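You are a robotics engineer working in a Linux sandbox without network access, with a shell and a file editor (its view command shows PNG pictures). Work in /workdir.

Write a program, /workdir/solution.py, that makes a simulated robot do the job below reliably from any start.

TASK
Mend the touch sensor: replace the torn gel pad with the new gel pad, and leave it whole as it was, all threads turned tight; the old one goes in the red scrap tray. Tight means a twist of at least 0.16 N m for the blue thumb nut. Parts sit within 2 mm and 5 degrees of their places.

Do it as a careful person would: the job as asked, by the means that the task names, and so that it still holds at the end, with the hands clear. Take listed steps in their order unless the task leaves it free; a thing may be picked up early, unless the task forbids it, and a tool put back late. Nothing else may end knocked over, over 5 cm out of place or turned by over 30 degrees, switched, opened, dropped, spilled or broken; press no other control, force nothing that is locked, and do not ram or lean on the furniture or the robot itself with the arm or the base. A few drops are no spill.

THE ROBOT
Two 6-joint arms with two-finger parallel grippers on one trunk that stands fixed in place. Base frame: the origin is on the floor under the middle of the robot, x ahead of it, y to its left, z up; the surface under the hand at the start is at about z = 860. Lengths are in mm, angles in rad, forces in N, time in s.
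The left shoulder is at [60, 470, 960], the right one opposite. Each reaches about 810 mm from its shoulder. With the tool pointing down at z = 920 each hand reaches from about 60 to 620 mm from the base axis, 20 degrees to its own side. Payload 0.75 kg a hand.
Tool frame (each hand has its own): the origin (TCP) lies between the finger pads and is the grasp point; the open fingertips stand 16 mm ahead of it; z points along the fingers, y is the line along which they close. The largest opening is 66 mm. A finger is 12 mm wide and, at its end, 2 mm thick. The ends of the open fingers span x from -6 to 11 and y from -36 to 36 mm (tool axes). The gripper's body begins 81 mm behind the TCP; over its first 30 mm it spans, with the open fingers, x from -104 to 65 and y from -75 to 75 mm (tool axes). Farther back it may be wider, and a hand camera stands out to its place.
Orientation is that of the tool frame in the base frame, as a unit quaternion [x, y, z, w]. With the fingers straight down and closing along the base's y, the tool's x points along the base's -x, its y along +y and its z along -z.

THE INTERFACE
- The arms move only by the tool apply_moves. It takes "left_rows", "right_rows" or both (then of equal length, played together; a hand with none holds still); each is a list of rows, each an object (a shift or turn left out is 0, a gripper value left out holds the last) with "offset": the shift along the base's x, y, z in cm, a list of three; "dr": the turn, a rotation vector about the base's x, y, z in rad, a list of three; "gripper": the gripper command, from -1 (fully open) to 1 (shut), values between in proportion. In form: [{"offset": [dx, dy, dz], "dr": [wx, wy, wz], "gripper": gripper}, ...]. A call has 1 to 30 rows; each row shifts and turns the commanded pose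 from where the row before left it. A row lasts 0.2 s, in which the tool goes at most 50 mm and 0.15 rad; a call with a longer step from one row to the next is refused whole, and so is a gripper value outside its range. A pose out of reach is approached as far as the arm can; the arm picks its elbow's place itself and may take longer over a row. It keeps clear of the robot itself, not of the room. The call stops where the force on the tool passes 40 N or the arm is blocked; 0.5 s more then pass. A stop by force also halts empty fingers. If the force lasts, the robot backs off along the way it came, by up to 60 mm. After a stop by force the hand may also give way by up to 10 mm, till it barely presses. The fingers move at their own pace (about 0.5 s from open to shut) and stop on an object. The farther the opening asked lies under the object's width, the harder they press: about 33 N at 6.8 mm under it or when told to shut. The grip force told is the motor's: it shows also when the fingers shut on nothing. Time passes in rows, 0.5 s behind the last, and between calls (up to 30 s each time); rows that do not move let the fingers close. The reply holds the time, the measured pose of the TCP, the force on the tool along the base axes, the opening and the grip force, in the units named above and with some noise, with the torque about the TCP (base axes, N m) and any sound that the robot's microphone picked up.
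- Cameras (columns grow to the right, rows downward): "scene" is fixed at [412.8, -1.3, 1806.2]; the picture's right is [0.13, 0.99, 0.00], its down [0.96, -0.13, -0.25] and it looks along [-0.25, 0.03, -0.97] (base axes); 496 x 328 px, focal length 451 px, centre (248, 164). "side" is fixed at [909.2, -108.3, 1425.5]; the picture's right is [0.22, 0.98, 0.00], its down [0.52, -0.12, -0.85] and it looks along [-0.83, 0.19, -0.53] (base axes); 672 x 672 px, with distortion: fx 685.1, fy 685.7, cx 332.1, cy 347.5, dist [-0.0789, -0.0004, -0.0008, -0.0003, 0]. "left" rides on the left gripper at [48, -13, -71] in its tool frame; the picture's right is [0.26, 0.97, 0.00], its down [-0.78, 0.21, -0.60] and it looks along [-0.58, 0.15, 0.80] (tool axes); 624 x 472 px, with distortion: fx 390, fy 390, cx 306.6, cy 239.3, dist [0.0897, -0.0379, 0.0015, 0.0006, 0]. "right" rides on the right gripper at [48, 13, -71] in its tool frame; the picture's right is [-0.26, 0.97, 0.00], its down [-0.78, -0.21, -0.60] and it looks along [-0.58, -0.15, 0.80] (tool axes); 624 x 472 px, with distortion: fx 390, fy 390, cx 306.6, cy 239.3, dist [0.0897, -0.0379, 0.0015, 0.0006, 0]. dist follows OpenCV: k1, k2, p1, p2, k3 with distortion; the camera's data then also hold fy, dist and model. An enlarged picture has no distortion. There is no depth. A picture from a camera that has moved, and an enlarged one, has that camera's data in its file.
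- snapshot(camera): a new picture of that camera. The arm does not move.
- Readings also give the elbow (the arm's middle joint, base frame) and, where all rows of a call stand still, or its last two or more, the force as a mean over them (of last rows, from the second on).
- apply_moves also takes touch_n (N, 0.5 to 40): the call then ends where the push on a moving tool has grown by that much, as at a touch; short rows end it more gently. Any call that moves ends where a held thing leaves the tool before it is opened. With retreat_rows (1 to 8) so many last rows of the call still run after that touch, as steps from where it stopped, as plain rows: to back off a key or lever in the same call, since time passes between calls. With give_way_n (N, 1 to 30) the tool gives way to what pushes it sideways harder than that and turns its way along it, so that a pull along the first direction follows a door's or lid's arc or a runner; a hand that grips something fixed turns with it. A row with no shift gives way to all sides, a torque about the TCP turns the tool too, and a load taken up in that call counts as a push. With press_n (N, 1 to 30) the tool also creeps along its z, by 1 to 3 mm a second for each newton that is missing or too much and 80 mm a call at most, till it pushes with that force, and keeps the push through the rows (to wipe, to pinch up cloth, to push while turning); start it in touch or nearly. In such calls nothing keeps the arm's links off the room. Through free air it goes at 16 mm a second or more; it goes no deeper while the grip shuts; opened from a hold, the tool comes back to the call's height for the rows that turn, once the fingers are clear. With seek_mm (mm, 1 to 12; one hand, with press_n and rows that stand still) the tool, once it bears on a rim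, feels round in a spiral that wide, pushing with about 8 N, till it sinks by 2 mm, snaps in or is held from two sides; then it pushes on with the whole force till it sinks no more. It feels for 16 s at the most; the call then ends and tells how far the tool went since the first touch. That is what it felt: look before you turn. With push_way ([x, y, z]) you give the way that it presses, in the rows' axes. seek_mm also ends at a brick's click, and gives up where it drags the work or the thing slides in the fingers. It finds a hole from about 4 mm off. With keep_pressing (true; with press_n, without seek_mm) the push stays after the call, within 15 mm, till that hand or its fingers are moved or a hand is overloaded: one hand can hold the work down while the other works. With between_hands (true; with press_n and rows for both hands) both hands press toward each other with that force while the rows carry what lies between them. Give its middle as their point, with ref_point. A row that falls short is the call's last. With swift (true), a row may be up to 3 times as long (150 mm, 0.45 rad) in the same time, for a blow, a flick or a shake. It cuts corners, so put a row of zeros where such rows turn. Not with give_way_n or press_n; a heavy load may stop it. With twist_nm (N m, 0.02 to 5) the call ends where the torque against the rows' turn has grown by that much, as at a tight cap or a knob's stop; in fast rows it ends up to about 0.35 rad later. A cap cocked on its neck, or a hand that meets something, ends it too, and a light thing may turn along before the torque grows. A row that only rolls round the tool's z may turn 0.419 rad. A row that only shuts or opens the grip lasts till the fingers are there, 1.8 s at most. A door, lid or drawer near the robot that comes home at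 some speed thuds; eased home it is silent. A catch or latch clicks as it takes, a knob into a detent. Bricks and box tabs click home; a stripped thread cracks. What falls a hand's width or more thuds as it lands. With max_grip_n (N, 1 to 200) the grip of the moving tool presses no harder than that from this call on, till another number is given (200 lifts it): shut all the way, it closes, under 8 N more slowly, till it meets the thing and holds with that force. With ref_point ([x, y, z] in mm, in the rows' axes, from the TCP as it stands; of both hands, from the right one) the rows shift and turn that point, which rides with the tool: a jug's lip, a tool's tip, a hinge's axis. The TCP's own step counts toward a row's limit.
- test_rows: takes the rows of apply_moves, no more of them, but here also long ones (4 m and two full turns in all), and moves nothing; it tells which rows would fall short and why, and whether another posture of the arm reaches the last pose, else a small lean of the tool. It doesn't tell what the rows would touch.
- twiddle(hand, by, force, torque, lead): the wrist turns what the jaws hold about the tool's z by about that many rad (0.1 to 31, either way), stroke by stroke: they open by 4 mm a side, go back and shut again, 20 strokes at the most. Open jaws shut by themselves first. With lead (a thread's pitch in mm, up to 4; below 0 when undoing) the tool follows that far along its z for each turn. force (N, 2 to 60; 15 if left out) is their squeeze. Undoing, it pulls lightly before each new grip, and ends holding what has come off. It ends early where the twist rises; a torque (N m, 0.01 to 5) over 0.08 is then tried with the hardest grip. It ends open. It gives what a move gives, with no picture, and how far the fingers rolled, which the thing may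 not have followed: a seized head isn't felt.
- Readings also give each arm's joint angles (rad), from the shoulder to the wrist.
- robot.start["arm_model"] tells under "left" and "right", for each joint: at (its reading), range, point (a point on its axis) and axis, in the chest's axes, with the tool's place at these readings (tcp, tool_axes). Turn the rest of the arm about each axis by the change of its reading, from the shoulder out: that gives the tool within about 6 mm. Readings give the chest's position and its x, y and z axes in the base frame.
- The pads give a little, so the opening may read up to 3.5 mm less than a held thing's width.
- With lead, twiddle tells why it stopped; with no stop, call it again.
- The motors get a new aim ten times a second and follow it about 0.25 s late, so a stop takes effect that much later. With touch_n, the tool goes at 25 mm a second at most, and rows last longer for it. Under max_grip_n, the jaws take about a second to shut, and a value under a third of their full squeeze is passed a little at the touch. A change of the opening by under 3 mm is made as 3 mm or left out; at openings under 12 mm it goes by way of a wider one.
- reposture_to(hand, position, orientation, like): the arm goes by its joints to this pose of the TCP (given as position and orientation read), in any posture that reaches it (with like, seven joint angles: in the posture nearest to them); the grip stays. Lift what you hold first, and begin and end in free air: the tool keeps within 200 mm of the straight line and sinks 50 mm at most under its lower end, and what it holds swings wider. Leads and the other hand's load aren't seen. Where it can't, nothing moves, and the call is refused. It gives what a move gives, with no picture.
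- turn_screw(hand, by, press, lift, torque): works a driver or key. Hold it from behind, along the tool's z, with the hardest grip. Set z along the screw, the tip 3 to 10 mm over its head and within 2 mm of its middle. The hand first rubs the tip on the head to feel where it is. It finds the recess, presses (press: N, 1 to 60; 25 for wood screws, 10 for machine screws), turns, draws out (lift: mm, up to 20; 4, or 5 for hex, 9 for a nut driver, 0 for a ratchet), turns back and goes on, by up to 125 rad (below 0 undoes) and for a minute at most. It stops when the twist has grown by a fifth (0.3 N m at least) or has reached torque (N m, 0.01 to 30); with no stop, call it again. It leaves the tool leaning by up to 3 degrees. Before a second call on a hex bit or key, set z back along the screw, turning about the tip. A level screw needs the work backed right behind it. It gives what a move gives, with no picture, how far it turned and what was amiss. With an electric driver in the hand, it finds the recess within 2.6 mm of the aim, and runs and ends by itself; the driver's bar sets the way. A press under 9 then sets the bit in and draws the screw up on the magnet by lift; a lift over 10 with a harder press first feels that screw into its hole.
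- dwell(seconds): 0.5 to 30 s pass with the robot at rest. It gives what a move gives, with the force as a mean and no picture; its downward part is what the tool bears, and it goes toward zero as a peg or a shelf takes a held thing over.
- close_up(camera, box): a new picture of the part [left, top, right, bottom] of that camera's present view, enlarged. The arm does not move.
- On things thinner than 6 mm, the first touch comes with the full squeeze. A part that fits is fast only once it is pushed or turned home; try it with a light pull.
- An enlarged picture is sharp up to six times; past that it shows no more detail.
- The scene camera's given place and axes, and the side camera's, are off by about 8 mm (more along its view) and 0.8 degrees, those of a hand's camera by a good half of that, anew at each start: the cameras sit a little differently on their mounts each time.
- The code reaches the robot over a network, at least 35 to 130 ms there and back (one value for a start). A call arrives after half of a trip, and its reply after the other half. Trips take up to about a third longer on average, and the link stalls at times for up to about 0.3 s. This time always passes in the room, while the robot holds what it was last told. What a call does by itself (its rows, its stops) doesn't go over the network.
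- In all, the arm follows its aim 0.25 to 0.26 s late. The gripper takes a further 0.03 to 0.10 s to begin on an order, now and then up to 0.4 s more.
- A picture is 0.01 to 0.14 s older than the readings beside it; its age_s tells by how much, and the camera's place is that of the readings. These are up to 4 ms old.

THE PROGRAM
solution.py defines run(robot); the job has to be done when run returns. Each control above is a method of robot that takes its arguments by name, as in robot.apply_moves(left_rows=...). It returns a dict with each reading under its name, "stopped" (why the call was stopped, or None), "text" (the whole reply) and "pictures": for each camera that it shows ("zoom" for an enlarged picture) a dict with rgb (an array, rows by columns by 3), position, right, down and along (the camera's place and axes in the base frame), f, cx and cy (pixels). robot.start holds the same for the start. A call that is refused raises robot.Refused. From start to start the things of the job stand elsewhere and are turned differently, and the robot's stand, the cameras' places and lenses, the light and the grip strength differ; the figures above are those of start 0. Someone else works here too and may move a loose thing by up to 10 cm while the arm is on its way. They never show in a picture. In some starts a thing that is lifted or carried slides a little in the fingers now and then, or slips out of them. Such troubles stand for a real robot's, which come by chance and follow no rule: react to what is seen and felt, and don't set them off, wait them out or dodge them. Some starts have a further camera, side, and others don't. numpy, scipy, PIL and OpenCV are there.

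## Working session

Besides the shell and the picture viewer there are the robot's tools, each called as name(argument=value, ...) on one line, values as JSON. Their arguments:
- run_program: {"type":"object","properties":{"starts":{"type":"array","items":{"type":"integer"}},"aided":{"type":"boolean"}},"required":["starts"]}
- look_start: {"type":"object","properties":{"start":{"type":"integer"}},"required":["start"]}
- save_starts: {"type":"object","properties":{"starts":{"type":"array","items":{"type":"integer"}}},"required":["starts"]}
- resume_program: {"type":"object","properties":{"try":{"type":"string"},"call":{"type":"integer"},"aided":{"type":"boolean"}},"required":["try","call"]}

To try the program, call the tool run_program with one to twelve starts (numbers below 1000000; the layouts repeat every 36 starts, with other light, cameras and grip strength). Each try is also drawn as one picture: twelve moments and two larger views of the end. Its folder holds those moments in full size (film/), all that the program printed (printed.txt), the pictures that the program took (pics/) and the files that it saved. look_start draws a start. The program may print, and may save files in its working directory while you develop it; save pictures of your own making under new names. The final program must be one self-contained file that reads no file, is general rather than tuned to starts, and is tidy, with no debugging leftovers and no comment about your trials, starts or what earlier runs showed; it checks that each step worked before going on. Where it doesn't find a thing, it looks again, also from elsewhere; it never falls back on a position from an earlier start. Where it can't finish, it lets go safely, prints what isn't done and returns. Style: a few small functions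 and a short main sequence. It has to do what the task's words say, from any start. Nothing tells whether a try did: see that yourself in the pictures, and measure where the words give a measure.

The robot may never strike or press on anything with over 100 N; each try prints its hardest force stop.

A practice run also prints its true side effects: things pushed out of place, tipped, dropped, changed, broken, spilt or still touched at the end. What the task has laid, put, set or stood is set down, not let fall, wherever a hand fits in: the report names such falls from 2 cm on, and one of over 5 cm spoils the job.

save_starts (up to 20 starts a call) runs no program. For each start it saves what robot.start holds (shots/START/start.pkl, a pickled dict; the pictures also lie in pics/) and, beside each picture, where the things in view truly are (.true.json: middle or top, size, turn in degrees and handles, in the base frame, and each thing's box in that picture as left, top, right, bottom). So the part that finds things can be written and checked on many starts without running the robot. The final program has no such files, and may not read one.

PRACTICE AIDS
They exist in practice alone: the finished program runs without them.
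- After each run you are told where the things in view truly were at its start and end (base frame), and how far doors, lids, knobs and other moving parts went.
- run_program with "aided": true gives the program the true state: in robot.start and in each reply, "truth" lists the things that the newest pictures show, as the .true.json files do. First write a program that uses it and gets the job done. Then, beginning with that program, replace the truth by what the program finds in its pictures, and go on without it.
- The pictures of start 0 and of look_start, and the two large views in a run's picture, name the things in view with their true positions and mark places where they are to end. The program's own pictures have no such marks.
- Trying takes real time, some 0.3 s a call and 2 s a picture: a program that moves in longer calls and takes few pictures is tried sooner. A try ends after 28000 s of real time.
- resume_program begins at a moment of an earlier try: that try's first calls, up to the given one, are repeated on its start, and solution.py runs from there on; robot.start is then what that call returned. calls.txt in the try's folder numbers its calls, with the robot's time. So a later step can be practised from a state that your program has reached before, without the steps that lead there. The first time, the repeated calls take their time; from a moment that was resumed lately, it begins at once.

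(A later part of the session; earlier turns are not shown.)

run_program(starts=[124,140,141,143,134,144,146,147,150,152], aided=true)

```text
start 124: the program ran to its end; ended at 755 s after 591 calls; force stops 6, the hardest at 44 N; side effects: none; picture: runs/033_start124/film.png
truly, at the start (base frame, mm): sensor body middle [429.0, 95.0, 900.0], turned -28.0 degrees; gel pad middle [484.0, 238.0, 873.0], turned -79.0 degrees; bezel middle [429.0, 95.0, 930.0], turned -28.0 degrees; blue thumb nut middle [391.0, 116.0, 940.0], turned -28.0 degrees; blue thumb nut middle [467.0, 75.0, 940.0], turned -28.0 degrees; torn gel pad middle [429.0, 95.0, 923.0], turned -28.0 degrees; red scrap tray top [411.0, -77.0, 864.0], turned -77.0 degrees; scrap tray middle [411.0, -77.0, 873.0], turned -77.0 degrees; ink pad middle [590.0, 290.0, 866.0], turned -94.0 degrees; kitchen scale tare button middle [557.0, -92.0, 879.0], slid to -0.0 (shut 0.0, open 2.0); stapler arm middle [601.0, 480.0, 901.0], turned to -0.0 degrees (shut 0.0, open 9.0); rubber stamp middle [590.0, 150.0, 899.0], turned -82.0 degrees; stapler middle [600.0, 480.0, 876.0], turned -15.0 degrees; kitchen scale middle [645.0, -40.0, 869.0], turned -92.0 degrees; mug middle [750.0, 330.0, 907.0], turned 110.0 degrees
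truly, at the end (base frame, mm): sensor body middle [400.0, 141.0, 900.0], turned -31.0 degrees; gel pad middle [401.0, 141.0, 923.0], turned -31.0 degrees; bezel middle [381.0, 229.0, 864.0], turned -26.0 degrees; blue thumb nut middle [370.0, 276.0, 866.0], turned -51.0 degrees; blue thumb nut middle [417.0, 256.0, 866.0], turned -55.0 degrees; torn gel pad middle [412.0, -74.0, 877.0], turned -61.0 degrees; red scrap tray top [411.0, -77.0, 864.0], turned -77.0 degrees; spray trigger middle [560.0, -611.0, 1060.0], turned to -0.0 degrees (shut 0.0, open 17.0); spray head middle [554.0, -635.0, 988.0], turned -105.0 degrees; spray bottle middle [550.0, -648.0, 959.0], turned -105.0 degrees; stapler arm middle [601.0, 480.0, 901.0], turned to -0.0 degrees (shut 0.0, open 9.0); stapler middle [600.0, 480.0, 876.0], turned -15.0 degrees
truly, parts that move: kitchen scale tare button slides from 0 (shut) to 2 (open) mm: -0 at the start, -0 to -0 on the way, -0 at the end; stapler arm turns from 0 (shut) to 9 (open) degrees: -0 at the start, -0 to -0 on the way, -0 at the end; label printer switch turns from -10 (shut) to 10 (open) degrees: -10 at the start, -10 to -10 on the way, -10 at the end; print key slides from 0 (shut) to 2 (open) mm: -0 at the start, -0 to -0 on the way, -0 at the end; spray trigger turns from 0 (shut) to 17 (open) degrees: -0 at the start, -0 to -0 on the way, -0 at the end
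Trouble: TEST DROP bezel at [380.2 225.6 130.1]
Trouble: TEST DROP torn pad at [308.7 -23.9 143.6]
Trouble: the torn pad is not where it was
Trouble: TEST DROP new pad at [400.  140.1  89.7]
Trouble: the new pad is not where it was
Trouble: something is in the way of the left hand
Trouble: the left hand stopped in row 1 (left hand): the force on the tool passed its limit at 44 N (the readings are from after the stop); the commanded pose is now the measured one
Trouble: the left hand stopped in row 1 (left hand): the force on the tool passed its limit at 43 N (the readings are from after the stop); the commanded pose is now the measured one
Trouble: the left hand stopped in row 1 (left hand): the force on the tool passed its limit at 40 N (the readings are from after the stop); the commanded pose is now the measured one
Trouble: the left hand stopped in row 1 (left hand): the force on the tool passed its limit at 40 N (the readings are from after the stop); the commanded pose is now the measured one
Trouble: something is in the way of the left hand
Trouble: the left hand stopped in row 1 (left hand): the force on the tool passed its limit at 43 N (the readings are from after the stop); the commanded pose is now the measured one
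Trouble: the left hand stopped in row 1 (left hand): the force on the tool passed its limit at 44 N (the readings are from after the stop); the commanded pose is now the measured one
Not done: fit the new pad

start 140: the program ran to its end; ended at 1188 s after 945 calls; force stops 0; side effects: none; picture: runs/033_start140/film.png
truly, at the start (base frame, mm): sensor body middle [398.0, 180.0, 900.0], turned -104.0 degrees; gel pad middle [270.0, 226.0, 873.0], turned 81.0 degrees; bezel middle [398.0, 180.0, 930.0], turned -104.0 degrees; blue thumb nut middle [409.0, 222.0, 940.0], turned -104.0 degrees; blue thumb nut middle [387.0, 139.0, 940.0], turned -104.0 degrees; torn gel pad middle [398.0, 180.0, 923.0], turned -104.0 degrees; red scrap tray top [383.0, 24.0, 864.0], turned -120.0 degrees; spray head middle [493.0, -536.0, 988.0], turned -90.0 degrees; spray trigger middle [493.0, -512.0, 1060.0], turned to -0.0 degrees (shut 0.0, open 17.0); spray bottle middle [493.0, -550.0, 959.0], turned -90.0 degrees; rubber stamp middle [540.0, 250.0, 899.0], turned -82.0 degrees; ink pad middle [540.0, 390.0, 866.0], turned -94.0 degrees; scrap tray middle [383.0, 24.0, 873.0], turned -120.0 degrees; kitchen scale tare button middle [507.0, 8.0, 879.0], slid to -0.0 (shut 0.0, open 2.0); kitchen scale middle [595.0, 60.0, 869.0], turned -92.0 degrees
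truly, at the end (base frame, mm): sensor body middle [384.0, 170.0, 900.0], turned -89.0 degrees; gel pad middle [384.0, 170.0, 923.0], turned -89.0 degrees; bezel middle [384.0, 170.0, 930.0], turned -89.0 degrees; blue thumb nut middle [384.0, 213.0, 940.0], turned 22.0 degrees; blue thumb nut middle [385.0, 127.0, 940.0], turned -129.0 degrees; torn gel pad middle [379.0, 25.0, 877.0], turned -55.0 degrees; red scrap tray top [383.0, 24.0, 864.0], turned -120.0 degrees; spray trigger middle [493.0, -512.0, 1060.0], turned to -0.0 degrees (shut 0.0, open 17.0); spray head middle [493.0, -536.0, 988.0], turned -90.0 degrees; spray bottle middle [493.0, -550.0, 959.0], turned -90.0 degrees; ink pad middle [540.0, 390.0, 866.0], turned -94.0 degrees; stapler middle [550.0, 580.0, 876.0], turned -15.0 degrees; rubber stamp middle [540.0, 250.0, 899.0], turned -82.0 degrees
truly, parts that move: spray trigger turns from 0 (shut) to 17 (open) degrees: -0 at the start, -0 to -0 on the way, -0 at the end; kitchen scale tare button slides from 0 (shut) to 2 (open) mm: -0 at the start, -0 to -0 on the way, -0 at the end; stapler arm turns from 0 (shut) to 9 (open) degrees: -0 at the start, -0 to -0 on the way, -0 at the end
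Trouble: TEST DROP nut at [385.6 139.5 118.5]
Trouble: the left hand stopped in row 12 (left hand): the held thing left the tool; the commanded pose is now the measured one
Trouble: TEST DROP new pad at [390.  164.8  97.6]
Trouble: the bezel does not go in
Trouble: the bezel does not go in
Trouble: the bezel does not go in
Trouble: the bezel does not go in
Trouble: TEST DROP nut at [403.5 280.8 134. ]
The sensor is mended.

start 141: the program ran to its end; ended at 911 s after 503 calls; force stops 0; side effects: none; picture: runs/033_start141/film.png
truly, at the start (base frame, mm): sensor body middle [363.0, 176.0, 900.0], turned -84.0 degrees; gel pad middle [418.0, 357.0, 873.0], turned 94.0 degrees; bezel middle [363.0, 176.0, 930.0], turned -84.0 degrees; blue thumb nut middle [358.0, 219.0, 940.0], turned -84.0 degrees; blue thumb nut middle [368.0, 133.0, 940.0], turned -84.0 degrees; torn gel pad middle [363.0, 176.0, 923.0], turned -84.0 degrees; red scrap tray top [355.0, -39.0, 864.0], turned -92.0 degrees; spray head middle [543.0, -536.0, 988.0], turned -90.0 degrees; spray trigger middle [543.0, -512.0, 1060.0], turned to -0.0 degrees (shut 0.0, open 17.0); spray bottle middle [543.0, -550.0, 959.0], turned -90.0 degrees; rubber stamp middle [590.0, 250.0, 899.0], turned -82.0 degrees; ink pad middle [590.0, 390.0, 866.0], turned -94.0 degrees; stapler arm middle [601.0, 580.0, 901.0], turned to -0.0 degrees (shut 0.0, open 9.0)
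truly, at the end (base frame, mm): sensor body middle [359.0, 174.0, 900.0], turned -79.0 degrees; gel pad middle [418.0, 357.0, 873.0], turned 94.0 degrees; bezel middle [342.0, 419.0, 864.0], turned -11.0 degrees; blue thumb nut middle [340.0, 315.0, 866.0], turned -94.0 degrees; blue thumb nut middle [444.0, 286.0, 866.0], turned -100.0 degrees; torn gel pad middle [366.0, 173.0, 932.0], turned 11.0 degrees; red scrap tray top [355.0, -39.0, 864.0], turned -92.0 degrees; spray trigger middle [543.0, -512.0, 1060.0], turned to -0.0 degrees (shut 0.0, open 17.0); spray head middle [543.0, -536.0, 988.0], turned -90.0 degrees; spray bottle middle [543.0, -550.0, 959.0], turned -90.0 degrees; stapler arm middle [601.0, 580.0, 901.0], turned to -0.0 degrees (shut 0.0, open 9.0)
truly, parts that move: spray trigger turns from 0 (shut) to 17 (open) degrees: -0 at the start, -0 to -0 on the way, -0 at the end; stapler arm turns from 0 (shut) to 9 (open) degrees: -0 at the start, -0 to -0 on the way, -0 at the end; kitchen scale tare button slides from 0 (shut) to 2 (open) mm: -0 at the start, -0 to -0 on the way, -0 at the end
Trouble: TEST DROP torn pad at [358.4 176.  135.1]
Trouble: the torn pad is not where it was
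Trouble: the torn pad is not where it was
Trouble: the torn pad is not where it was
Trouble: the torn pad is not where it was
Trouble: the torn pad is not where it was
Trouble: the torn pad is not where it was
Trouble: the torn pad is not where it was
Trouble: the torn pad is not where it was
Trouble: the torn pad is not where it was
Not done: put the torn pad in the tray

start 143: the program ran to its end; ended at 938 s after 784 calls; force stops 0; side effects: none; picture: runs/033_start143/film.png
truly, at the start (base frame, mm): sensor body middle [402.0, 199.0, 900.0], turned -101.0 degrees; gel pad middle [277.0, 296.0, 873.0], turned 130.0 degrees; bezel middle [402.0, 199.0, 930.0], turned -101.0 degrees; blue thumb nut middle [410.0, 241.0, 940.0], turned -101.0 degrees; blue thumb nut middle [394.0, 157.0, 940.0], turned -101.0 degrees; torn gel pad middle [402.0, 199.0, 923.0], turned -101.0 degrees; red scrap tray top [344.0, -54.0, 864.0], turned -78.0 degrees; spray head middle [493.0, -536.0, 988.0], turned -90.0 degrees; spray trigger middle [493.0, -512.0, 1060.0], turned to -0.0 degrees (shut 0.0, open 17.0); spray bottle middle [493.0, -550.0, 959.0], turned -90.0 degrees; rubber stamp middle [540.0, 250.0, 899.0], turned -82.0 degrees; ink pad middle [540.0, 390.0, 866.0], turned -94.0 degrees
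truly, at the end (base frame, mm): sensor body middle [399.0, 198.0, 900.0], turned -100.0 degrees; gel pad middle [400.0, 198.0, 923.0], turned 80.0 degrees; bezel middle [400.0, 198.0, 930.0], turned 80.0 degrees; blue thumb nut middle [407.0, 240.0, 940.0], turned -160.0 degrees; blue thumb nut middle [392.0, 156.0, 940.0], turned 128.0 degrees; torn gel pad middle [343.0, -55.0, 877.0], turned -62.0 degrees; red scrap tray top [344.0, -54.0, 864.0], turned -78.0 degrees; spray trigger middle [493.0, -512.0, 1060.0], turned to -0.0 degrees (shut 0.0, open 17.0); spray head middle [493.0, -536.0, 988.0], turned -90.0 degrees; spray bottle middle [493.0, -550.0, 959.0], turned -90.0 degrees; stapler arm middle [551.0, 580.0, 901.0], turned to -0.0 degrees (shut 0.0, open 9.0); ink pad middle [540.0, 390.0, 866.0], turned -94.0 degrees; stapler middle [550.0, 580.0, 876.0], turned -15.0 degrees; rubber stamp middle [540.0, 250.0, 899.0], turned -82.0 degrees
truly, parts that move: spray trigger turns from 0 (shut) to 17 (open) degrees: -0 at the start, -0 to -0 on the way, -0 at the end; stapler arm turns from 0 (shut) to 9 (open) degrees: -0 at the start, -0 to -0 on the way, -0 at the end; kitchen scale tare button slides from 0 (shut) to 2 (open) mm: -0 at the start, -0 to -0 on the way, -0 at the end
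Trouble: TEST DROP nut at [292.1 211.8  21.3]
Trouble: TEST DROP nut at [292.5 151.2  29.7]
Trouble: TEST DROP bezel at [411.6 344.7  24.3]
Trouble: the nut has not caught the thread
The sensor is mended.

start 134: the program ran to its end; ended at 936 s after 765 calls; force stops 0; side effects: none; picture: runs/033_start134/film.png
truly, at the start (base frame, mm): sensor body middle [321.0, 216.0, 900.0], turned -86.0 degrees; gel pad middle [328.0, 365.0, 873.0], turned -30.0 degrees; bezel middle [321.0, 216.0, 930.0], turned -86.0 degrees; blue thumb nut middle [317.0, 259.0, 940.0], turned -86.0 degrees; blue thumb nut middle [324.0, 173.0, 940.0], turned -86.0 degrees; torn gel pad middle [321.0, 216.0, 923.0], turned -86.0 degrees; red scrap tray top [344.0, 40.0, 864.0], turned 36.0 degrees; spray trigger middle [493.0, -562.0, 1060.0], turned to -0.0 degrees (shut 0.0, open 17.0); spray head middle [493.0, -586.0, 988.0], turned -90.0 degrees; spray bottle middle [493.0, -600.0, 959.0], turned -90.0 degrees; stapler arm middle [551.0, 530.0, 901.0], turned to -0.0 degrees (shut 0.0, open 9.0); ink pad middle [540.0, 340.0, 866.0], turned -94.0 degrees; stapler middle [550.0, 530.0, 876.0], turned -15.0 degrees; rubber stamp middle [540.0, 200.0, 899.0], turned -82.0 degrees; mug middle [700.0, 380.0, 907.0], turned 110.0 degrees
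truly, at the end (base frame, mm): sensor body middle [317.0, 220.0, 900.0], turned -87.0 degrees; gel pad middle [317.0, 220.0, 923.0], turned -88.0 degrees; bezel middle [318.0, 221.0, 930.0], turned -88.0 degrees; blue thumb nut middle [315.0, 263.0, 940.0], turned -133.0 degrees; blue thumb nut middle [319.0, 177.0, 940.0], turned -135.0 degrees; torn gel pad middle [340.0, 44.0, 877.0], turned -57.0 degrees; red scrap tray top [344.0, 40.0, 864.0], turned 36.0 degrees; spray trigger middle [493.0, -562.0, 1060.0], turned to -0.0 degrees (shut 0.0, open 17.0); spray head middle [493.0, -586.0, 988.0], turned -90.0 degrees; spray bottle middle [493.0, -600.0, 959.0], turned -90.0 degrees; stapler arm middle [551.0, 530.0, 901.0], turned to -0.0 degrees (shut 0.0, open 9.0); ink pad middle [540.0, 340.0, 866.0], turned -94.0 degrees; stapler middle [550.0, 530.0, 876.0], turned -15.0 degrees
truly, parts that move: spray trigger turns from 0 (shut) to 17 (open) degrees: -0 at the start, -0 to -0 on the way, -0 at the end; stapler arm turns from 0 (shut) to 9 (open) degrees: -0 at the start, -0 to -0 on the way, -0 at the end; kitchen scale tare button slides from 0 (shut) to 2 (open) mm: -0 at the start, -0 to -0 on the way, -0 at the end
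Trouble: TEST DROP bezel at [428.9 421.2 132.1]
The sensor is mended.

start 144: the program ran to its end; ended at 1850 s after 763 calls; force stops 0; side effects: none; picture: runs/033_start144/film.png
truly, at the start (base frame, mm): sensor body middle [323.0, 59.0, 900.0], turned -112.0 degrees; gel pad middle [405.0, 241.0, 873.0], turned -85.0 degrees; bezel middle [323.0, 59.0, 930.0], turned -112.0 degrees; blue thumb nut middle [338.0, 99.0, 940.0], turned -112.0 degrees; blue thumb nut middle [307.0, 19.0, 940.0], turned -112.0 degrees; torn gel pad middle [323.0, 59.0, 923.0], turned -112.0 degrees; red scrap tray top [298.0, -195.0, 864.0], turned -63.0 degrees; scrap tray middle [298.0, -195.0, 873.0], turned -63.0 degrees; kitchen scale tare button middle [507.0, -142.0, 879.0], slid to -0.0 (shut 0.0, open 2.0); rubber stamp middle [540.0, 100.0, 899.0], turned -82.0 degrees; ink pad middle [540.0, 240.0, 866.0], turned -94.0 degrees; kitchen scale middle [595.0, -90.0, 869.0], turned -92.0 degrees; stapler arm middle [551.0, 430.0, 901.0], turned to -0.0 degrees (shut 0.0, open 9.0); stapler middle [550.0, 430.0, 876.0], turned -15.0 degrees; pen pot middle [695.0, 110.0, 909.0], turned -90.0 degrees
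truly, at the end (base frame, mm): sensor body middle [323.0, 55.0, 900.0], turned -112.0 degrees; gel pad middle [405.0, 241.0, 873.0], turned -85.0 degrees; bezel middle [306.0, 284.0, 864.0], turned -32.0 degrees; blue thumb nut middle [292.0, 159.0, 866.0], turned -106.0 degrees; blue thumb nut middle [276.0, 210.0, 866.0], turned -156.0 degrees; torn gel pad middle [326.0, 62.0, 928.0], turned -27.0 degrees; red scrap tray top [298.0, -195.0, 864.0], turned -63.0 degrees; spray trigger middle [493.0, -662.0, 1060.0], turned to -0.0 degrees (shut 0.0, open 17.0); spray head middle [493.0, -686.0, 988.0], turned -90.0 degrees; stapler arm middle [552.0, 430.0, 901.0], turned to -0.0 degrees (shut 0.0, open 9.0); spray bottle middle [493.0, -700.0, 959.0], turned -90.0 degrees; scrap tray middle [298.0, -195.0, 873.0], turned -63.0 degrees; stapler middle [550.0, 430.0, 876.0], turned -15.0 degrees; ink pad middle [540.0, 240.0, 866.0], turned -94.0 degrees
truly, parts that move: kitchen scale tare button slides from 0 (shut) to 2 (open) mm: -0 at the start, -0 to -0 on the way, -0 at the end; stapler arm turns from 0 (shut) to 9 (open) degrees: -0 at the start, -0 to -0 on the way, -0 at the end; spray trigger turns from 0 (shut) to 17 (open) degrees: -0 at the start, -0 to -0 on the way, -0 at the end; desk fan speed dial turns from 0 (shut) to 120 (open) degrees: 0 at the start, 0 to 0 on the way, 0 at the end; label printer switch turns from -10 (shut) to 10 (open) degrees: -10 at the start, -10 to -10 on the way, -10 at the end; top drawer cabinet drawer slides from 0 (shut) to 395 (open) mm: 0 at the start, 0 to 0 on the way, 0 at the end; print key slides from 0 (shut) to 2 (open) mm: -0 at the start, -0 to -0 on the way, -0 at the end
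Trouble: TEST DROP nut at [278.8 212.3  18.4]
Trouble: TEST DROP nut at [341.2  94.7 137.2]
Trouble: TEST DROP torn pad at [327.   51.9 139. ]
Trouble: the torn pad is not to be found
Trouble: the torn pad is not to be found
Trouble: the torn pad is not to be found
Trouble: the torn pad is not to be found
Trouble: the torn pad is not to be found
Trouble: the torn pad is not where it was
Trouble: the torn pad is not where it was
Trouble: the torn pad is not where it was
Trouble: the torn pad is not where it was
Not done: put the torn pad in the tray

start 146: the program ran to its end; ended at 671 s after 521 calls; force stops 0; side effects: none; picture: runs/033_start146/film.png
truly, at the start (base frame, mm): sensor body middle [439.0, 77.0, 900.0], turned -123.0 degrees; gel pad middle [367.0, 224.0, 873.0], turned 34.0 degrees; bezel middle [439.0, 77.0, 930.0], turned -123.0 degrees; blue thumb nut middle [462.0, 113.0, 940.0], turned -123.0 degrees; blue thumb nut middle [415.0, 41.0, 940.0], turned -123.0 degrees; torn gel pad middle [439.0, 77.0, 923.0], turned -123.0 degrees; red scrap tray top [342.0, -103.0, 864.0], turned -96.0 degrees; scrap tray middle [342.0, -103.0, 873.0], turned -96.0 degrees; rubber stamp middle [590.0, 200.0, 899.0], turned -82.0 degrees; kitchen scale tare button middle [557.0, -42.0, 879.0], slid to -0.0 (shut 0.0, open 2.0); ink pad middle [590.0, 340.0, 866.0], turned -94.0 degrees; kitchen scale middle [645.0, 10.0, 869.0], turned -92.0 degrees; stapler arm middle [601.0, 530.0, 901.0], turned to -0.0 degrees (shut 0.0, open 9.0); pen pot middle [745.0, 210.0, 909.0], turned -90.0 degrees
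truly, at the end (base frame, mm): sensor body middle [412.0, 112.0, 900.0], turned -124.0 degrees; gel pad middle [325.0, 222.0, 875.0], turned -22.0 degrees; bezel middle [359.0, 313.0, 864.0], turned -22.0 degrees; blue thumb nut middle [308.0, 165.0, 866.0], turned -116.0 degrees; blue thumb nut middle [428.0, 270.0, 866.0], turned -146.0 degrees; torn gel pad middle [335.0, -96.0, 877.0], turned -60.0 degrees; red scrap tray top [342.0, -103.0, 864.0], turned -96.0 degrees; spray trigger middle [543.0, -562.0, 1060.0], turned to -0.0 degrees (shut 0.0, open 17.0); spray head middle [543.0, -586.0, 988.0], turned -90.0 degrees; spray bottle middle [543.0, -600.0, 959.0], turned -90.0 degrees; ink pad middle [590.0, 340.0, 866.0], turned -94.0 degrees
truly, parts that move: kitchen scale tare button slides from 0 (shut) to 2 (open) mm: -0 at the start, -0 to -0 on the way, -0 at the end; stapler arm turns from 0 (shut) to 9 (open) degrees: -0 at the start, -0 to -0 on the way, -0 at the end; third drawer cabinet drawer slides from 0 (shut) to 395 (open) mm: 0 at the start, 0 to 0 on the way, 0 at the end; top drawer cabinet drawer slides from 0 (shut) to 395 (open) mm: 0 at the start, 0 to 0 on the way, 0 at the end; spray trigger turns from 0 (shut) to 17 (open) degrees: -0 at the start, -0 to -0 on the way, -0 at the end
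Trouble: TEST DROP bezel at [357.4 315.5  27.3]
Trouble: TEST DROP new pad at [409.2 110.7  93.9]
Trouble: the fingers missed the new pad
Trouble: the new pad is not where it was
Trouble: the new pad is not where it was
Trouble: the new pad is not where it was
Trouble: the new pad is not where it was
Trouble: the new pad is not where it was
Trouble: the new pad is not where it was
Trouble: the new pad is not where it was
Trouble: the new pad is not where it was
Not done: fit the new pad

start 147: the program ran to its end; ended at 1081 s after 878 calls; force stops 0; side effects: none; picture: runs/033_start147/film.png
truly, at the start (base frame, mm): sensor body middle [449.0, 93.0, 900.0], turned -116.0 degrees; gel pad middle [413.0, 250.0, 873.0], turned 38.0 degrees; bezel middle [449.0, 93.0, 930.0], turned -116.0 degrees; blue thumb nut middle [468.0, 131.0, 940.0], turned -116.0 degrees; blue thumb nut middle [430.0, 54.0, 940.0], turned -116.0 degrees; torn gel pad middle [449.0, 93.0, 923.0], turned -116.0 degrees; red scrap tray top [346.0, -80.0, 864.0], turned -111.0 degrees; scrap tray middle [346.0, -80.0, 873.0], turned -111.0 degrees; kitchen scale tare button middle [557.0, -42.0, 879.0], slid to -0.0 (shut 0.0, open 2.0); rubber stamp middle [590.0, 200.0, 899.0], turned -82.0 degrees; ink pad middle [590.0, 340.0, 866.0], turned -94.0 degrees; kitchen scale middle [645.0, 10.0, 869.0], turned -92.0 degrees; stapler arm middle [601.0, 530.0, 901.0], turned to -0.0 degrees (shut 0.0, open 9.0)
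truly, at the end (base frame, mm): sensor body middle [439.0, 98.0, 900.0], turned -119.0 degrees; gel pad middle [439.0, 98.0, 923.0], turned -120.0 degrees; bezel middle [440.0, 97.0, 930.0], turned 61.0 degrees; blue thumb nut middle [461.0, 136.0, 940.0], turned -7.0 degrees; blue thumb nut middle [418.0, 61.0, 940.0], turned -88.0 degrees; torn gel pad middle [338.0, -78.0, 877.0], turned -61.0 degrees; red scrap tray top [346.0, -80.0, 864.0], turned -111.0 degrees; spray trigger middle [543.0, -562.0, 1060.0], turned to -0.0 degrees (shut 0.0, open 17.0); spray head middle [543.0, -586.0, 988.0], turned -90.0 degrees; spray bottle middle [543.0, -600.0, 959.0], turned -90.0 degrees; ink pad middle [590.0, 340.0, 866.0], turned -94.0 degrees
truly, parts that move: kitchen scale tare button slides from 0 (shut) to 2 (open) mm: -0 at the start, -0 to -0 on the way, -0 at the end; stapler arm turns from 0 (shut) to 9 (open) degrees: -0 at the start, -0 to -0 on the way, -0 at the end; label printer switch turns from -10 (shut) to 10 (open) degrees: -10 at the start, -10 to -10 on the way, -10 at the end; top drawer cabinet drawer slides from 0 (shut) to 395 (open) mm: 0 at the start, 0 to 0 on the way, 0 at the end; spray trigger turns from 0 (shut) to 17 (open) degrees: -0 at the start, -0 to -0 on the way, -0 at the end
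Trouble: the left hand stopped in row 12 (left hand): the held thing left the tool; the commanded pose is now the measured one
Trouble: the left hand stopped in row 5 (left hand): the held thing left the tool; the commanded pose is now the measured one
Trouble: TEST DROP nut at [308.7 136.   20.5]
Trouble: the new pad has slid in the fingers
Trouble: TEST DROP new pad at [440.1 270.   58.7]
Trouble: TEST DROP bezel at [448.   94.9 123.9]
Trouble: the left hand stopped in row 5 (left hand): the held thing left the tool; the commanded pose is now the measured one
The sensor is mended.

start 150: the program ran to its end; ended at 1031 s after 670 calls; force stops 0; side effects: none; picture: runs/033_start150/film.png
truly, at the start (base frame, mm): sensor body middle [390.0, -42.0, 900.0], turned -67.0 degrees; gel pad middle [431.0, 174.0, 873.0], turned -23.0 degrees; bezel middle [390.0, -42.0, 930.0], turned -67.0 degrees; blue thumb nut middle [373.0, -3.0, 940.0], turned -67.0 degrees; blue thumb nut middle [406.0, -82.0, 940.0], turned -67.0 degrees; torn gel pad middle [390.0, -42.0, 923.0], turned -67.0 degrees; red scrap tray top [449.0, -205.0, 864.0], turned -67.0 degrees; scrap tray middle [449.0, -205.0, 873.0], turned -67.0 degrees; rubber stamp middle [590.0, 50.0, 899.0], turned -82.0 degrees; kitchen scale tare button middle [557.0, -192.0, 879.0], slid to -0.0 (shut 0.0, open 2.0); ink pad middle [590.0, 190.0, 866.0], turned -94.0 degrees; kitchen scale middle [645.0, -140.0, 869.0], turned -92.0 degrees
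truly, at the end (base frame, mm): sensor body middle [361.0, -83.0, 900.0], turned -66.0 degrees; gel pad middle [477.0, -300.0, 875.0], turned 149.0 degrees; bezel middle [354.0, -330.0, 864.0], turned -154.0 degrees; blue thumb nut middle [327.0, -224.0, 866.0], turned -155.0 degrees; blue thumb nut middle [372.0, -254.0, 866.0], turned -101.0 degrees; torn gel pad middle [442.0, -196.0, 877.0], turned -142.0 degrees; red scrap tray top [449.0, -205.0, 864.0], turned -67.0 degrees; spray head middle [543.0, -736.0, 988.0], turned -90.0 degrees; stapler arm middle [601.0, 380.0, 901.0], turned to -0.0 degrees (shut 0.0, open 9.0); scrap tray middle [449.0, -205.0, 873.0], turned -67.0 degrees; spray bottle middle [543.0, -750.0, 959.0], turned -90.0 degrees
truly, parts that move: kitchen scale tare button slides from 0 (shut) to 2 (open) mm: -0 at the start, -0 to -0 on the way, -0 at the end; stapler arm turns from 0 (shut) to 9 (open) degrees: -0 at the start, -0 to -0 on the way, -0 at the end; top drawer cabinet drawer slides from 0 (shut) to 395 (open) mm: 0 at the start, 0 to 0 on the way, 0 at the end; spray trigger turns from 0 (shut) to 17 (open) degrees: -0 at the start, -0 to -0 on the way, -0 at the end
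Trouble: TEST DROP nut at [ 371.1 -254.3  122.9]
Trouble: TEST DROP bezel at [ 352.6 -330.3   23.2]
Trouble: TEST DROP new pad at [412.1 148.9 141.4]
Trouble: the new pad is not where it was
Trouble: the new pad is not where it was
Trouble: the new pad is not where it was
Trouble: the new pad is not where it was
Trouble: the new pad is not where it was
Trouble: the new pad is not where it was
Trouble: the new pad is not where it was
Trouble: the new pad is not where it was
Trouble: the fingers missed the new pad
Not done: fit the new pad

start 152: the program ran to its end; ended at 948 s after 788 calls; force stops 7, the hardest at 47 N; side effects: none; picture: runs/033_start152/film.png
truly, at the start (base frame, mm): sensor body middle [394.0, -60.0, 900.0], turned -60.0 degrees; gel pad middle [413.0, 140.0, 873.0], turned 1.0 degrees; bezel middle [394.0, -60.0, 930.0], turned -60.0 degrees; blue thumb nut middle [373.0, -22.0, 940.0], turned -60.0 degrees; blue thumb nut middle [416.0, -97.0, 940.0], turned -60.0 degrees; torn gel pad middle [394.0, -60.0, 923.0], turned -60.0 degrees; red scrap tray top [373.0, -229.0, 864.0], turned 13.0 degrees; scrap tray middle [373.0, -229.0, 873.0], turned 13.0 degrees; ink pad middle [590.0, 90.0, 866.0], turned -94.0 degrees; rubber stamp middle [590.0, -50.0, 899.0], turned -82.0 degrees; kitchen scale tare button middle [557.0, -292.0, 879.0], slid to -0.0 (shut 0.0, open 2.0); stapler arm middle [601.0, 280.0, 901.0], turned to -0.0 degrees (shut 0.0, open 9.0); stapler middle [600.0, 280.0, 876.0], turned -15.0 degrees
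truly, at the end (base frame, mm): sensor body middle [371.0, -83.0, 900.0], turned -56.0 degrees; gel pad middle [371.0, -83.0, 923.0], turned 123.0 degrees; bezel middle [348.0, 86.0, 864.0], turned -171.0 degrees; blue thumb nut middle [488.0, -133.0, 866.0], turned -124.0 degrees; blue thumb nut middle [474.0, -208.0, 866.0], turned -85.0 degrees; torn gel pad middle [373.0, -232.0, 877.0], turned -145.0 degrees; red scrap tray top [373.0, -229.0, 864.0], turned 13.0 degrees; scrap tray middle [373.0, -229.0, 873.0], turned 13.0 degrees; kitchen scale tare button middle [557.0, -292.0, 879.0], slid to -0.0 (shut 0.0, open 2.0)
truly, parts that move: kitchen scale tare button slides from 0 (shut) to 2 (open) mm: -0 at the start, -0 to -0 on the way, -0 at the end; stapler arm turns from 0 (shut) to 9 (open) degrees: -0 at the start, -0 to -0 on the way, -0 at the end; print key slides from 0 (shut) to 2 (open) mm: -0 at the start, -0 to -0 on the way, -0 at the end; label printer switch turns from -10 (shut) to 10 (open) degrees: -10 at the start, -10 to -10 on the way, -10 at the end; desk fan speed dial turns from 0 (shut) to 120 (open) degrees: 0 at the start, 0 to 0 on the way, 0 at the end
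Trouble: TEST DROP nut at [ 474.  -210.2   77.4]
Trouble: TEST DROP new pad at [307.7 121.5  26.3]
Trouble: the new pad is not where it was
Trouble: the right hand stopped in row 1 (right hand): the force on the tool passed its limit at 40 N (the readings are from after the stop); the commanded pose is now the measured one
Trouble: the right hand stopped in row 1 (right hand): the force on the tool passed its limit at 40 N (the readings are from after the stop); the commanded pose is now the measured one
Trouble: the right hand stopped in row 1 (right hand): the force on the tool passed its limit at 42 N (the readings are from after the stop); the commanded pose is now the measured one
Trouble: the right hand stopped in row 1 (right hand): the force on the tool passed its limit at 47 N (the readings are from after the stop); the commanded pose is now the measured one
Trouble: the right hand stopped in row 1 (right hand): the force on the tool passed its limit at 45 N (the readings are from after the stop); the commanded pose is now the measured one
Trouble: the right hand stopped in row 1 (right hand): the force on the tool passed its limit at 40 N (the readings are from after the stop); the commanded pose is now the measured one
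Trouble: something is in the way of the right hand
Trouble: something is in the way of the right hand
Trouble: something is in the way of the right hand
Trouble: the right hand stopped in row 1 (right hand): the force on the tool passed its limit at 46 N (the readings are from after the stop); the commanded pose is now the measured one
Not done: put the bezel on
```

```bash
cd /workdir; grep -E "^  [0-9]+ t[0-9]+ r " runs/033_start124/log.txt | sed -E 's/  +/ /g; s/ z\[.*f\[/ f[/' | cut -c1-150 | head -24; cat > sgt.sh <<'E'
#!/bin/bash
# sgt.sh RUN FROM TO NAME -> sights with the true place of NAME
awk -v a=$2 -v b=$3 -v name="$4" '/^SIGHT/{n=substr($2,1,3)+0} /^  [0-9]/{n=$1} n>=a&&n<=b{ if(/^   truth/){ i=index($0," " name " ["); if(i){s=substr($0,i+length(name)+1); print "      true" substr(s,1,index(s,";")-1)} } else if(/^(SIGHT|!! T)/) print }' runs/$1/log.txt | sed -E 's/ skew \[([^]]*)\]//; s/ moved \[[^]]*\]//; s/  +/ /g; s/\[ /[/g; s/^SIGHT //; s/look_over/look/; s/reach_round/rr/g; s/ tilt -?0.0 -?0.0\]/]/; s/<[a-z_]+ m/ m/' | awk '/^ true/{printf "%s",$0; next}{printf "\n%s",substr($0,1,150)}END{print ""}'
E
chmod +x sgt.sh; ./sgt.sh 033_start124 380 470 "gel pad"
```

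```text
 2 t4 r roll<travel<aside d[0. 0. 0.] r[ 0. 0. 61.2] -> p[279.4 -64.1 208.5] f[-3.2 -3.5 -2.8] tz-0.03 w65.9 g0.0 
 3 t8 r move<travel<aside d[ -19.3 -406. 45.4] r[ 0. 0. -61.2] -> p[ 261.3 -470.4 254.8] f[ 1.5 0. -0.2] tz0.00 w65.9 g0.0 
 309 t368 r jaws<reach_round<take d[0 0 0] r[0. 0. 0.] -> p[ 259.6 -470.5 256.8] f[ 0.5 -0.2 0.7] tz-0.01 w65.9 g0.0 
 313 t377 r roll<travel<look_over d[0. 0. 0.] r[ 0. 0. -37.] -> p[ 259.8 -471.1 257.1] f[ 0.6 0.1 -1.1] tz0.02 w65.9 g0.0 
 314 t381 r move<travel<look_over d[ 130.1 386.3 -122.1] r[ 0. 0. 50.] -> p[388.5 -86.4 130.2] f[-4.3 -5.4 -1.2] tz-0.01 w65.9 g0.2 
 316 t383 r roll<travel<look_over d[0. 0. 0.] r[ 0. 0. 49.5] -> p[388.8 -85.4 130.2] f[-5.9 -5.1 -2.2] tz0.01 w65.9 g0.1 
 317 t384 r move<travel<look_over d[-87.1 31.9 4.8] r[ 0.9 -1.1 10.4] -> p[302.6 -51.6 124.9] f[3.9 7.7 2.3] tz0.01 w65.9 g0.1 
 319 t385 r jaws<reach_round<take d[0 0 0] r[0. 0. 0.] -> p[302.3 -52.1 125.1] f[2.8 5.3 0.3] tz-0.01 w42.9 g0.1 
 320 t387 r roll<travel<reach_round d[0. 0. 0.] r[ 1.7 1.5 -93.7] -> p[303.6 -52.8 125.7] f[ 0.4 1.2 -0.9] tz0.02 w42.9 g0.1 
 321 t388 r move<travel<reach_round d[ 3.6 28.4 -0.7] r[0. 0. 1.5] -> p[307.7 -25.5 133.4] f[-3.5 -6.4 -3.2] tz-0.03 w42.9 g0.1 
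 322 t389 r move<travel<reach_round d[ -0.5 1.1 -91.9] r[0. 0. 0.] -> p[307. -25.3 48.1] f[0.4 0.7 2.5] tz0.01 w42.9 g0.0 
 324 t390 r glide<reach_round<take d[ 0.8 0.7 -17.6] r[0. 0. 0.] -> p[307.1 -23.7 29.7] f[0.2 0.6 1.6] tz0.04 w42.9 g0.0 
 325 t391 r glide<reach_round<take d[ 0.7 -0.5 -8.4] r[0. 0. 0.] -> p[307.4 -23.8 20.5] f[ 0.1 -0.2 1.8] tz0.01 w42.9 g0.0 
 326 t392 r glide<reach_round<take d[ 0.5 -0.4 -4. ] r[0. 0. 0.] -> p[307.1 -24.1 16.6] f[0.2 0.5 1.4] tz-0.01 w42.9 g0.1 
 327 t393 r glide<reach_round<take d[ 0.7 -0.2 -3.7] r[0. 0. 0.] -> p[307.2 -23.7 13. ] f[-1.1 0.4 1.8] tz-0.01 w42.9 g0.1 
 328 t394 r glide<reach_round<take d[ 0.7 -0.5 0. ] r[0. 0. 0.] -> p[307.4 -23.9 12.5] f[1. 0.9 2.4] tz0.00 w42.9 g0.0 
 329 t394 r reach_round<take<fetch d[0. 0. 2.] r[0. 0. 0.] -> p[307.3 -24.3 12.2] f[0.8 0.5 1.1] tz-0.03 w42.9 g0.1 
 330 t396 r jaws<shut_on<reach_round d[0 0 0] r[0. 0. 0.] {'max_grip_n': 200} -> p[306.8 -25.2 12. ] f[-2.1 -3.3 0.2] tz0.01 w28.8 g32.6 
 331 t398 r take<fetch<scrap d[ 0. 0. 35.] r[0. 0. 0.] -> p[306.5 -26.7 31.1] f[ 0.4 1.7 -2.4] tz0.03 w28.8 g32.7 
 332 t400 r move<rise<travel d[ 0. 0. 99.9] r[-2.1 1. 0.1] -> p[308.2 -24.7 144.6] f[-3.2 -8. -3.1] tz-0.03 w28.8 g32.9 
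 333 t401 r roll<travel<look_over d[0. 0. 0.] r[ 0. 0.3 15.7] -> p[308.6 -24.1 145.4] f[-3.2 -6.7 -3.1] tz0.03 w28.8 g33.2 
 334 t402 r roll<travel<look_over d[0 0 0] r[0. 0. 0.] -> p[308.7 -23.8 143.6] f[1.1 1.5 1. ] tz0.02 w34.9 g0.1 heard: thud
 335 t403 r roll<travel<look_over d[0 0 0] r[0. 0. 0.] -> p[308.7 -23.9 143.6] f[0.9 0.8 0.2] tz-0.02 w0.0 g25.3 
 338 t406 r jaws<open_up<recover d[0 0 0] r[0. 0. 0.] {'max_grip_n': 200} -> p[308.6 -23.9 143.7] f[ 0.7 1.8 -0.7] tz0.02 w13.1 g0.0 

383_new_pad look<rr m [1.0] [482.2 238.7 2.4 yaw 104.5] true [484.0, 238.0, 873.0] -79.0 0
388_new_pad rr<take m [0.97] [485.5 237.4 1.2 yaw 104.5] true [484.0, 238.0, 873.0] -79.0 0
398_sensor look<offer m [0.76, 0.87] [400.9 137.6 1.5 yaw 152.8] grip [-0.5 0.3 27. ] tilt [0.3 -1.3] true [443.0, 146.0, 995.0] -121.0 1
402_sensor offer<fit m [0.76, 0.96] [399.1 138.8 2.2 yaw 152.9] grip [-0.4 0.3 27. ] tilt [0.2 -1.2] true [402.0, 141.0, 958.0] -30.0 1
!! Trouble: TEST DROP new pad at [400. 140.1 89.7]
414_new_pad look<hunt m [0.38, 0.01, 0.51, 0.93, 0.82] [591.0 -195.7 -0.4 yaw 47.9 tilt 3.0 -26.3] true [401.0, 141.0, 923.0] -31.0 0
418_new_pad look<hunt m [0.53] [589.0 -186.9 0.5 yaw 48.2 tilt 4.3 -26.0] true [401.0, 141.0, 923.0] -31.0 0
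424_new_pad look<rr m [0.22] [589.0 -186.9 0.5 yaw 48.2 tilt 4.3 -26.0] true [401.0, 141.0, 923.0] -31.0 0
!! Trouble: the new pad is not where it was
428_new_pad look<hunt m [0.26, 0.82, 0.72] [605.6 -545.4 12.8 yaw -83.8 tilt 14.8 -50.3] true [401.0, 141.0, 923.0] -31.0 0
431_new_pad look<hunt m [0.0] [605.6 -545.4 12.8 yaw -83.8 tilt 14.8 -50.3] true [401.0, 141.0, 923.0] -31.0 0
434_new_pad look<hunt m [0.23] [589.0 -186.9 0.5 yaw 48.2 tilt 4.3 -26.0] true [401.0, 141.0, 923.0] -31.0 0
440_new_pad look<hunt m [0.58, 0.39, 0.69, 0.0, 0.7, 0.81] [407.6 134.6 66.2 yaw 152.2 tilt -3.2 -3.9] true [401.0, 141.0, 923.0] -31.0 0
443_new_pad look<rr m [0.82] [403.6 137.7 69.6 yaw 152.4 tilt -2.8 -4.2] true [401.0, 141.0, 923.0] -31.0 0
448_new_pad rr<take m [0.86] [400.3 140.5 70.2 yaw 152.2 tilt -2.9 -4.1] true [401.0, 141.0, 923.0] -31.0 0
!! Trouble: something is in the way of the left hand
!! Trouble: the left hand stopped in row 1 (left hand): the force on the tool passed its limit at 44 N (the readings are from after the stop); the com
470_new_pad look<rr m [0.98] [403.9 138.5 70.2 yaw 152.6 tilt -2.7 -4.9] true [401.0, 141.0, 923.0] -31.0 0
```

```bash
cd /workdir && ./sgt.sh 033_start141 270 330 "torn gel "; ./sgt.sh 033_start144 290 320 "torn gel "|head -8; ./sgt.sh 033_start146 370 440 "gel pad" | tail -12;  ./sgt.sh 033_start150 440 600 "gel pad" | grep -A12 TEST; ./sgt.sh 033_start152 440 600 "gel pad" | grep -A22 TEST
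```

```text
271_sensor rr<take m [0.85] [359.0 175.0 0.8 yaw 102.7] true [359.0, 174.0, 923.0] -79.0 0
!! Trouble: TEST DROP torn pad at [358.4 176. 135.1]
290_torn_pad look<hunt m [0.31, 0.69, 0.6, 0.66] [358.4 175.8 0.0 yaw 0.0] true [366.0, 173.0, 932.0] 11.0 79
293_torn_pad look<hunt m [0.29, 0.48, 0.87, 0.73] [266.0 253.9 34.8 yaw -72.9 tilt -50.3 -1.6] true [366.0, 173.0, 932.0] 11.0 79
296_torn_pad look<hunt m [0.65, 0.3, 0.16] [263.5 257.1 38.7 yaw -73.6 tilt -50.1 -0.8] true [366.0, 173.0, 932.0] 11.0 79
300_torn_pad look<rr m [0.21, 0.19] [263.5 257.1 38.7 yaw -73.6 tilt -50.1 -0.8] true [366.0, 173.0, 932.0] 11.0 79
!! Trouble: the torn pad is not where it was
304_torn_pad look<hunt m [0.22, 0.2, 0.41, 0.7, 0.78] [588.4 247.0 12.4 yaw -143.7 tilt -30.1 -0.5] true [366.0, 173.0, 932.0] 11.0 79
307_torn_pad look<hunt m [0.39, 0.73] [602.3 363.2 -3.7 yaw -92.6] true [366.0, 173.0, 932.0] 11.0 79
310_torn_pad look<hunt m [0.34] [602.3 363.2 -3.7 yaw -92.6] true [366.0, 173.0, 932.0] 11.0 79
313_torn_pad look<hunt m [0.45, 0.46, 0.66, 0.69, 0.66] [263.5 257.1 38.7 yaw -73.6 tilt -50.1 -0.8] true [366.0, 173.0, 932.0] 11.0 79
319_torn_pad look<hunt m [0.25, 0.34, 0.2, 0.49, 0.41, 0.96] [574.5 -98.0 -0.3 yaw 144.2 tilt 2.0 -24.1] true [366.0, 173.0, 932.0] 11.0 79
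322_torn_pad look<hunt m [0.23] [574.5 -98.0 -0.3 yaw 144.2 tilt 2.0 -24.1] true [366.0, 173.0, 932.0] 11.0 79
326_torn_pad look<hunt m [0.33, 0.2, 0.26, 0.5, 0.4, 0.5, 0.96] [550.8 613.3 6.4 yaw -114.1 tilt -8.4 -28.6] true [366.0, 173.0, 932.0] 11.0 79
328_torn_pad look<hunt m [0.24] [550.8 613.3 6.4 yaw -114.1 tilt -8.4 -28.6] true [366.0, 173.0, 932.0] 11.0 79

294_torn_pad look<hunt m [0.36, 0.62, 0.87, 0.58] [225.2 74.5 74.7 yaw 82.4 tilt 24.5 -11.7] true [326.0, 62.0, 928.0] -27.0 90
297_torn_pad look<hunt m [0.35, 0.32] [225.2 74.5 74.7 yaw 82.4 tilt 24.5 -11.7] true [326.0, 62.0, 928.0] -27.0 90
300_torn_pad look<hunt m [0.32, 0.33, 0.22, 0.45, 0.45] [327.0 51.9 0.0 yaw 0.0] true [326.0, 62.0, 928.0] -27.0 90
305_torn_pad look<hunt m [0.17, 0.22, 0.22, 0.53, 0.48, 0.55] [280.6 209.5 16.0 yaw 23.3] true [326.0, 62.0, 928.0] -27.0 90
308_torn_pad look<hunt m [0.17, 0.23, 0.49] [280.6 209.5 16.0 yaw 23.3] true [326.0, 62.0, 928.0] -27.0 90
311_torn_pad look<hunt m [0.44, 0.95] [584.5 430.8 24.7 yaw 167.6 tilt 2.0 43.8] true [326.0, 62.0, 928.0] -27.0 90
314_torn_pad look<hunt m [0.36] [584.5 430.8 24.7 yaw 167.6 tilt 2.0 43.8] true [326.0, 62.0, 928.0] -27.0 90
379_new_pad rr<take m [0.51] [408.3 108.8 80.8 yaw 74.0 tilt 50.2 -27.7] true [422.0, 108.0, 928.0] 63.0 89
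381_new_pad rr<take m [0.65] [410.0 108.3 76.8 yaw 68.8 tilt 49.3 -29.1] true [422.0, 108.0, 928.0] 63.0 89
401_new_pad set_down<park m [0.68, 0.49, 0.55, 0.79] [506.4 199.2 59.0 yaw 1.9 tilt 49.9 -2.3] true [384.0, 199.0, 875.0] -22.0 90
406_new_pad look<rr m [0.2, 0.52] [382.6 213.6 -3.1 yaw -25.2] true [384.0, 199.0, 875.0] -22.0 90
408_new_pad look<rr m [0.56, 0.57, 0.57, 0.0] [385.9 204.6 -11.8 yaw -26.1] true [384.0, 199.0, 875.0] -22.0 90
413_new_pad rr<take m [0.1] [385.9 204.6 -11.8 yaw -26.1] true [325.0, 222.0, 875.0] -22.0 90
!! Trouble: the new pad is not where it was
423_new_pad look<rr m [0.29, 0.56, 0.56] [328.1 229.3 -23.1 yaw -24.8] true [325.0, 222.0, 875.0] -22.0 90
425_new_pad look<rr m [0.59, 0.6, 0.6, 0.24] [326.2 226.4 -20.5 yaw -26.6] true [325.0, 222.0, 875.0] -22.0 90
430_new_pad rr<take m [0.37] [326.2 226.4 -20.5 yaw -26.6] true [325.0, 222.0, 875.0] -22.0 90
!! Trouble: the new pad is not where it was
440_new_pad look<rr m [0.64, 0.64, 0.64, 0.37] [325.6 227.2 -22.3 yaw -27.2 tilt 0.0 -6.0] true [325.0, 222.0, 875.0] -22.0 90
```

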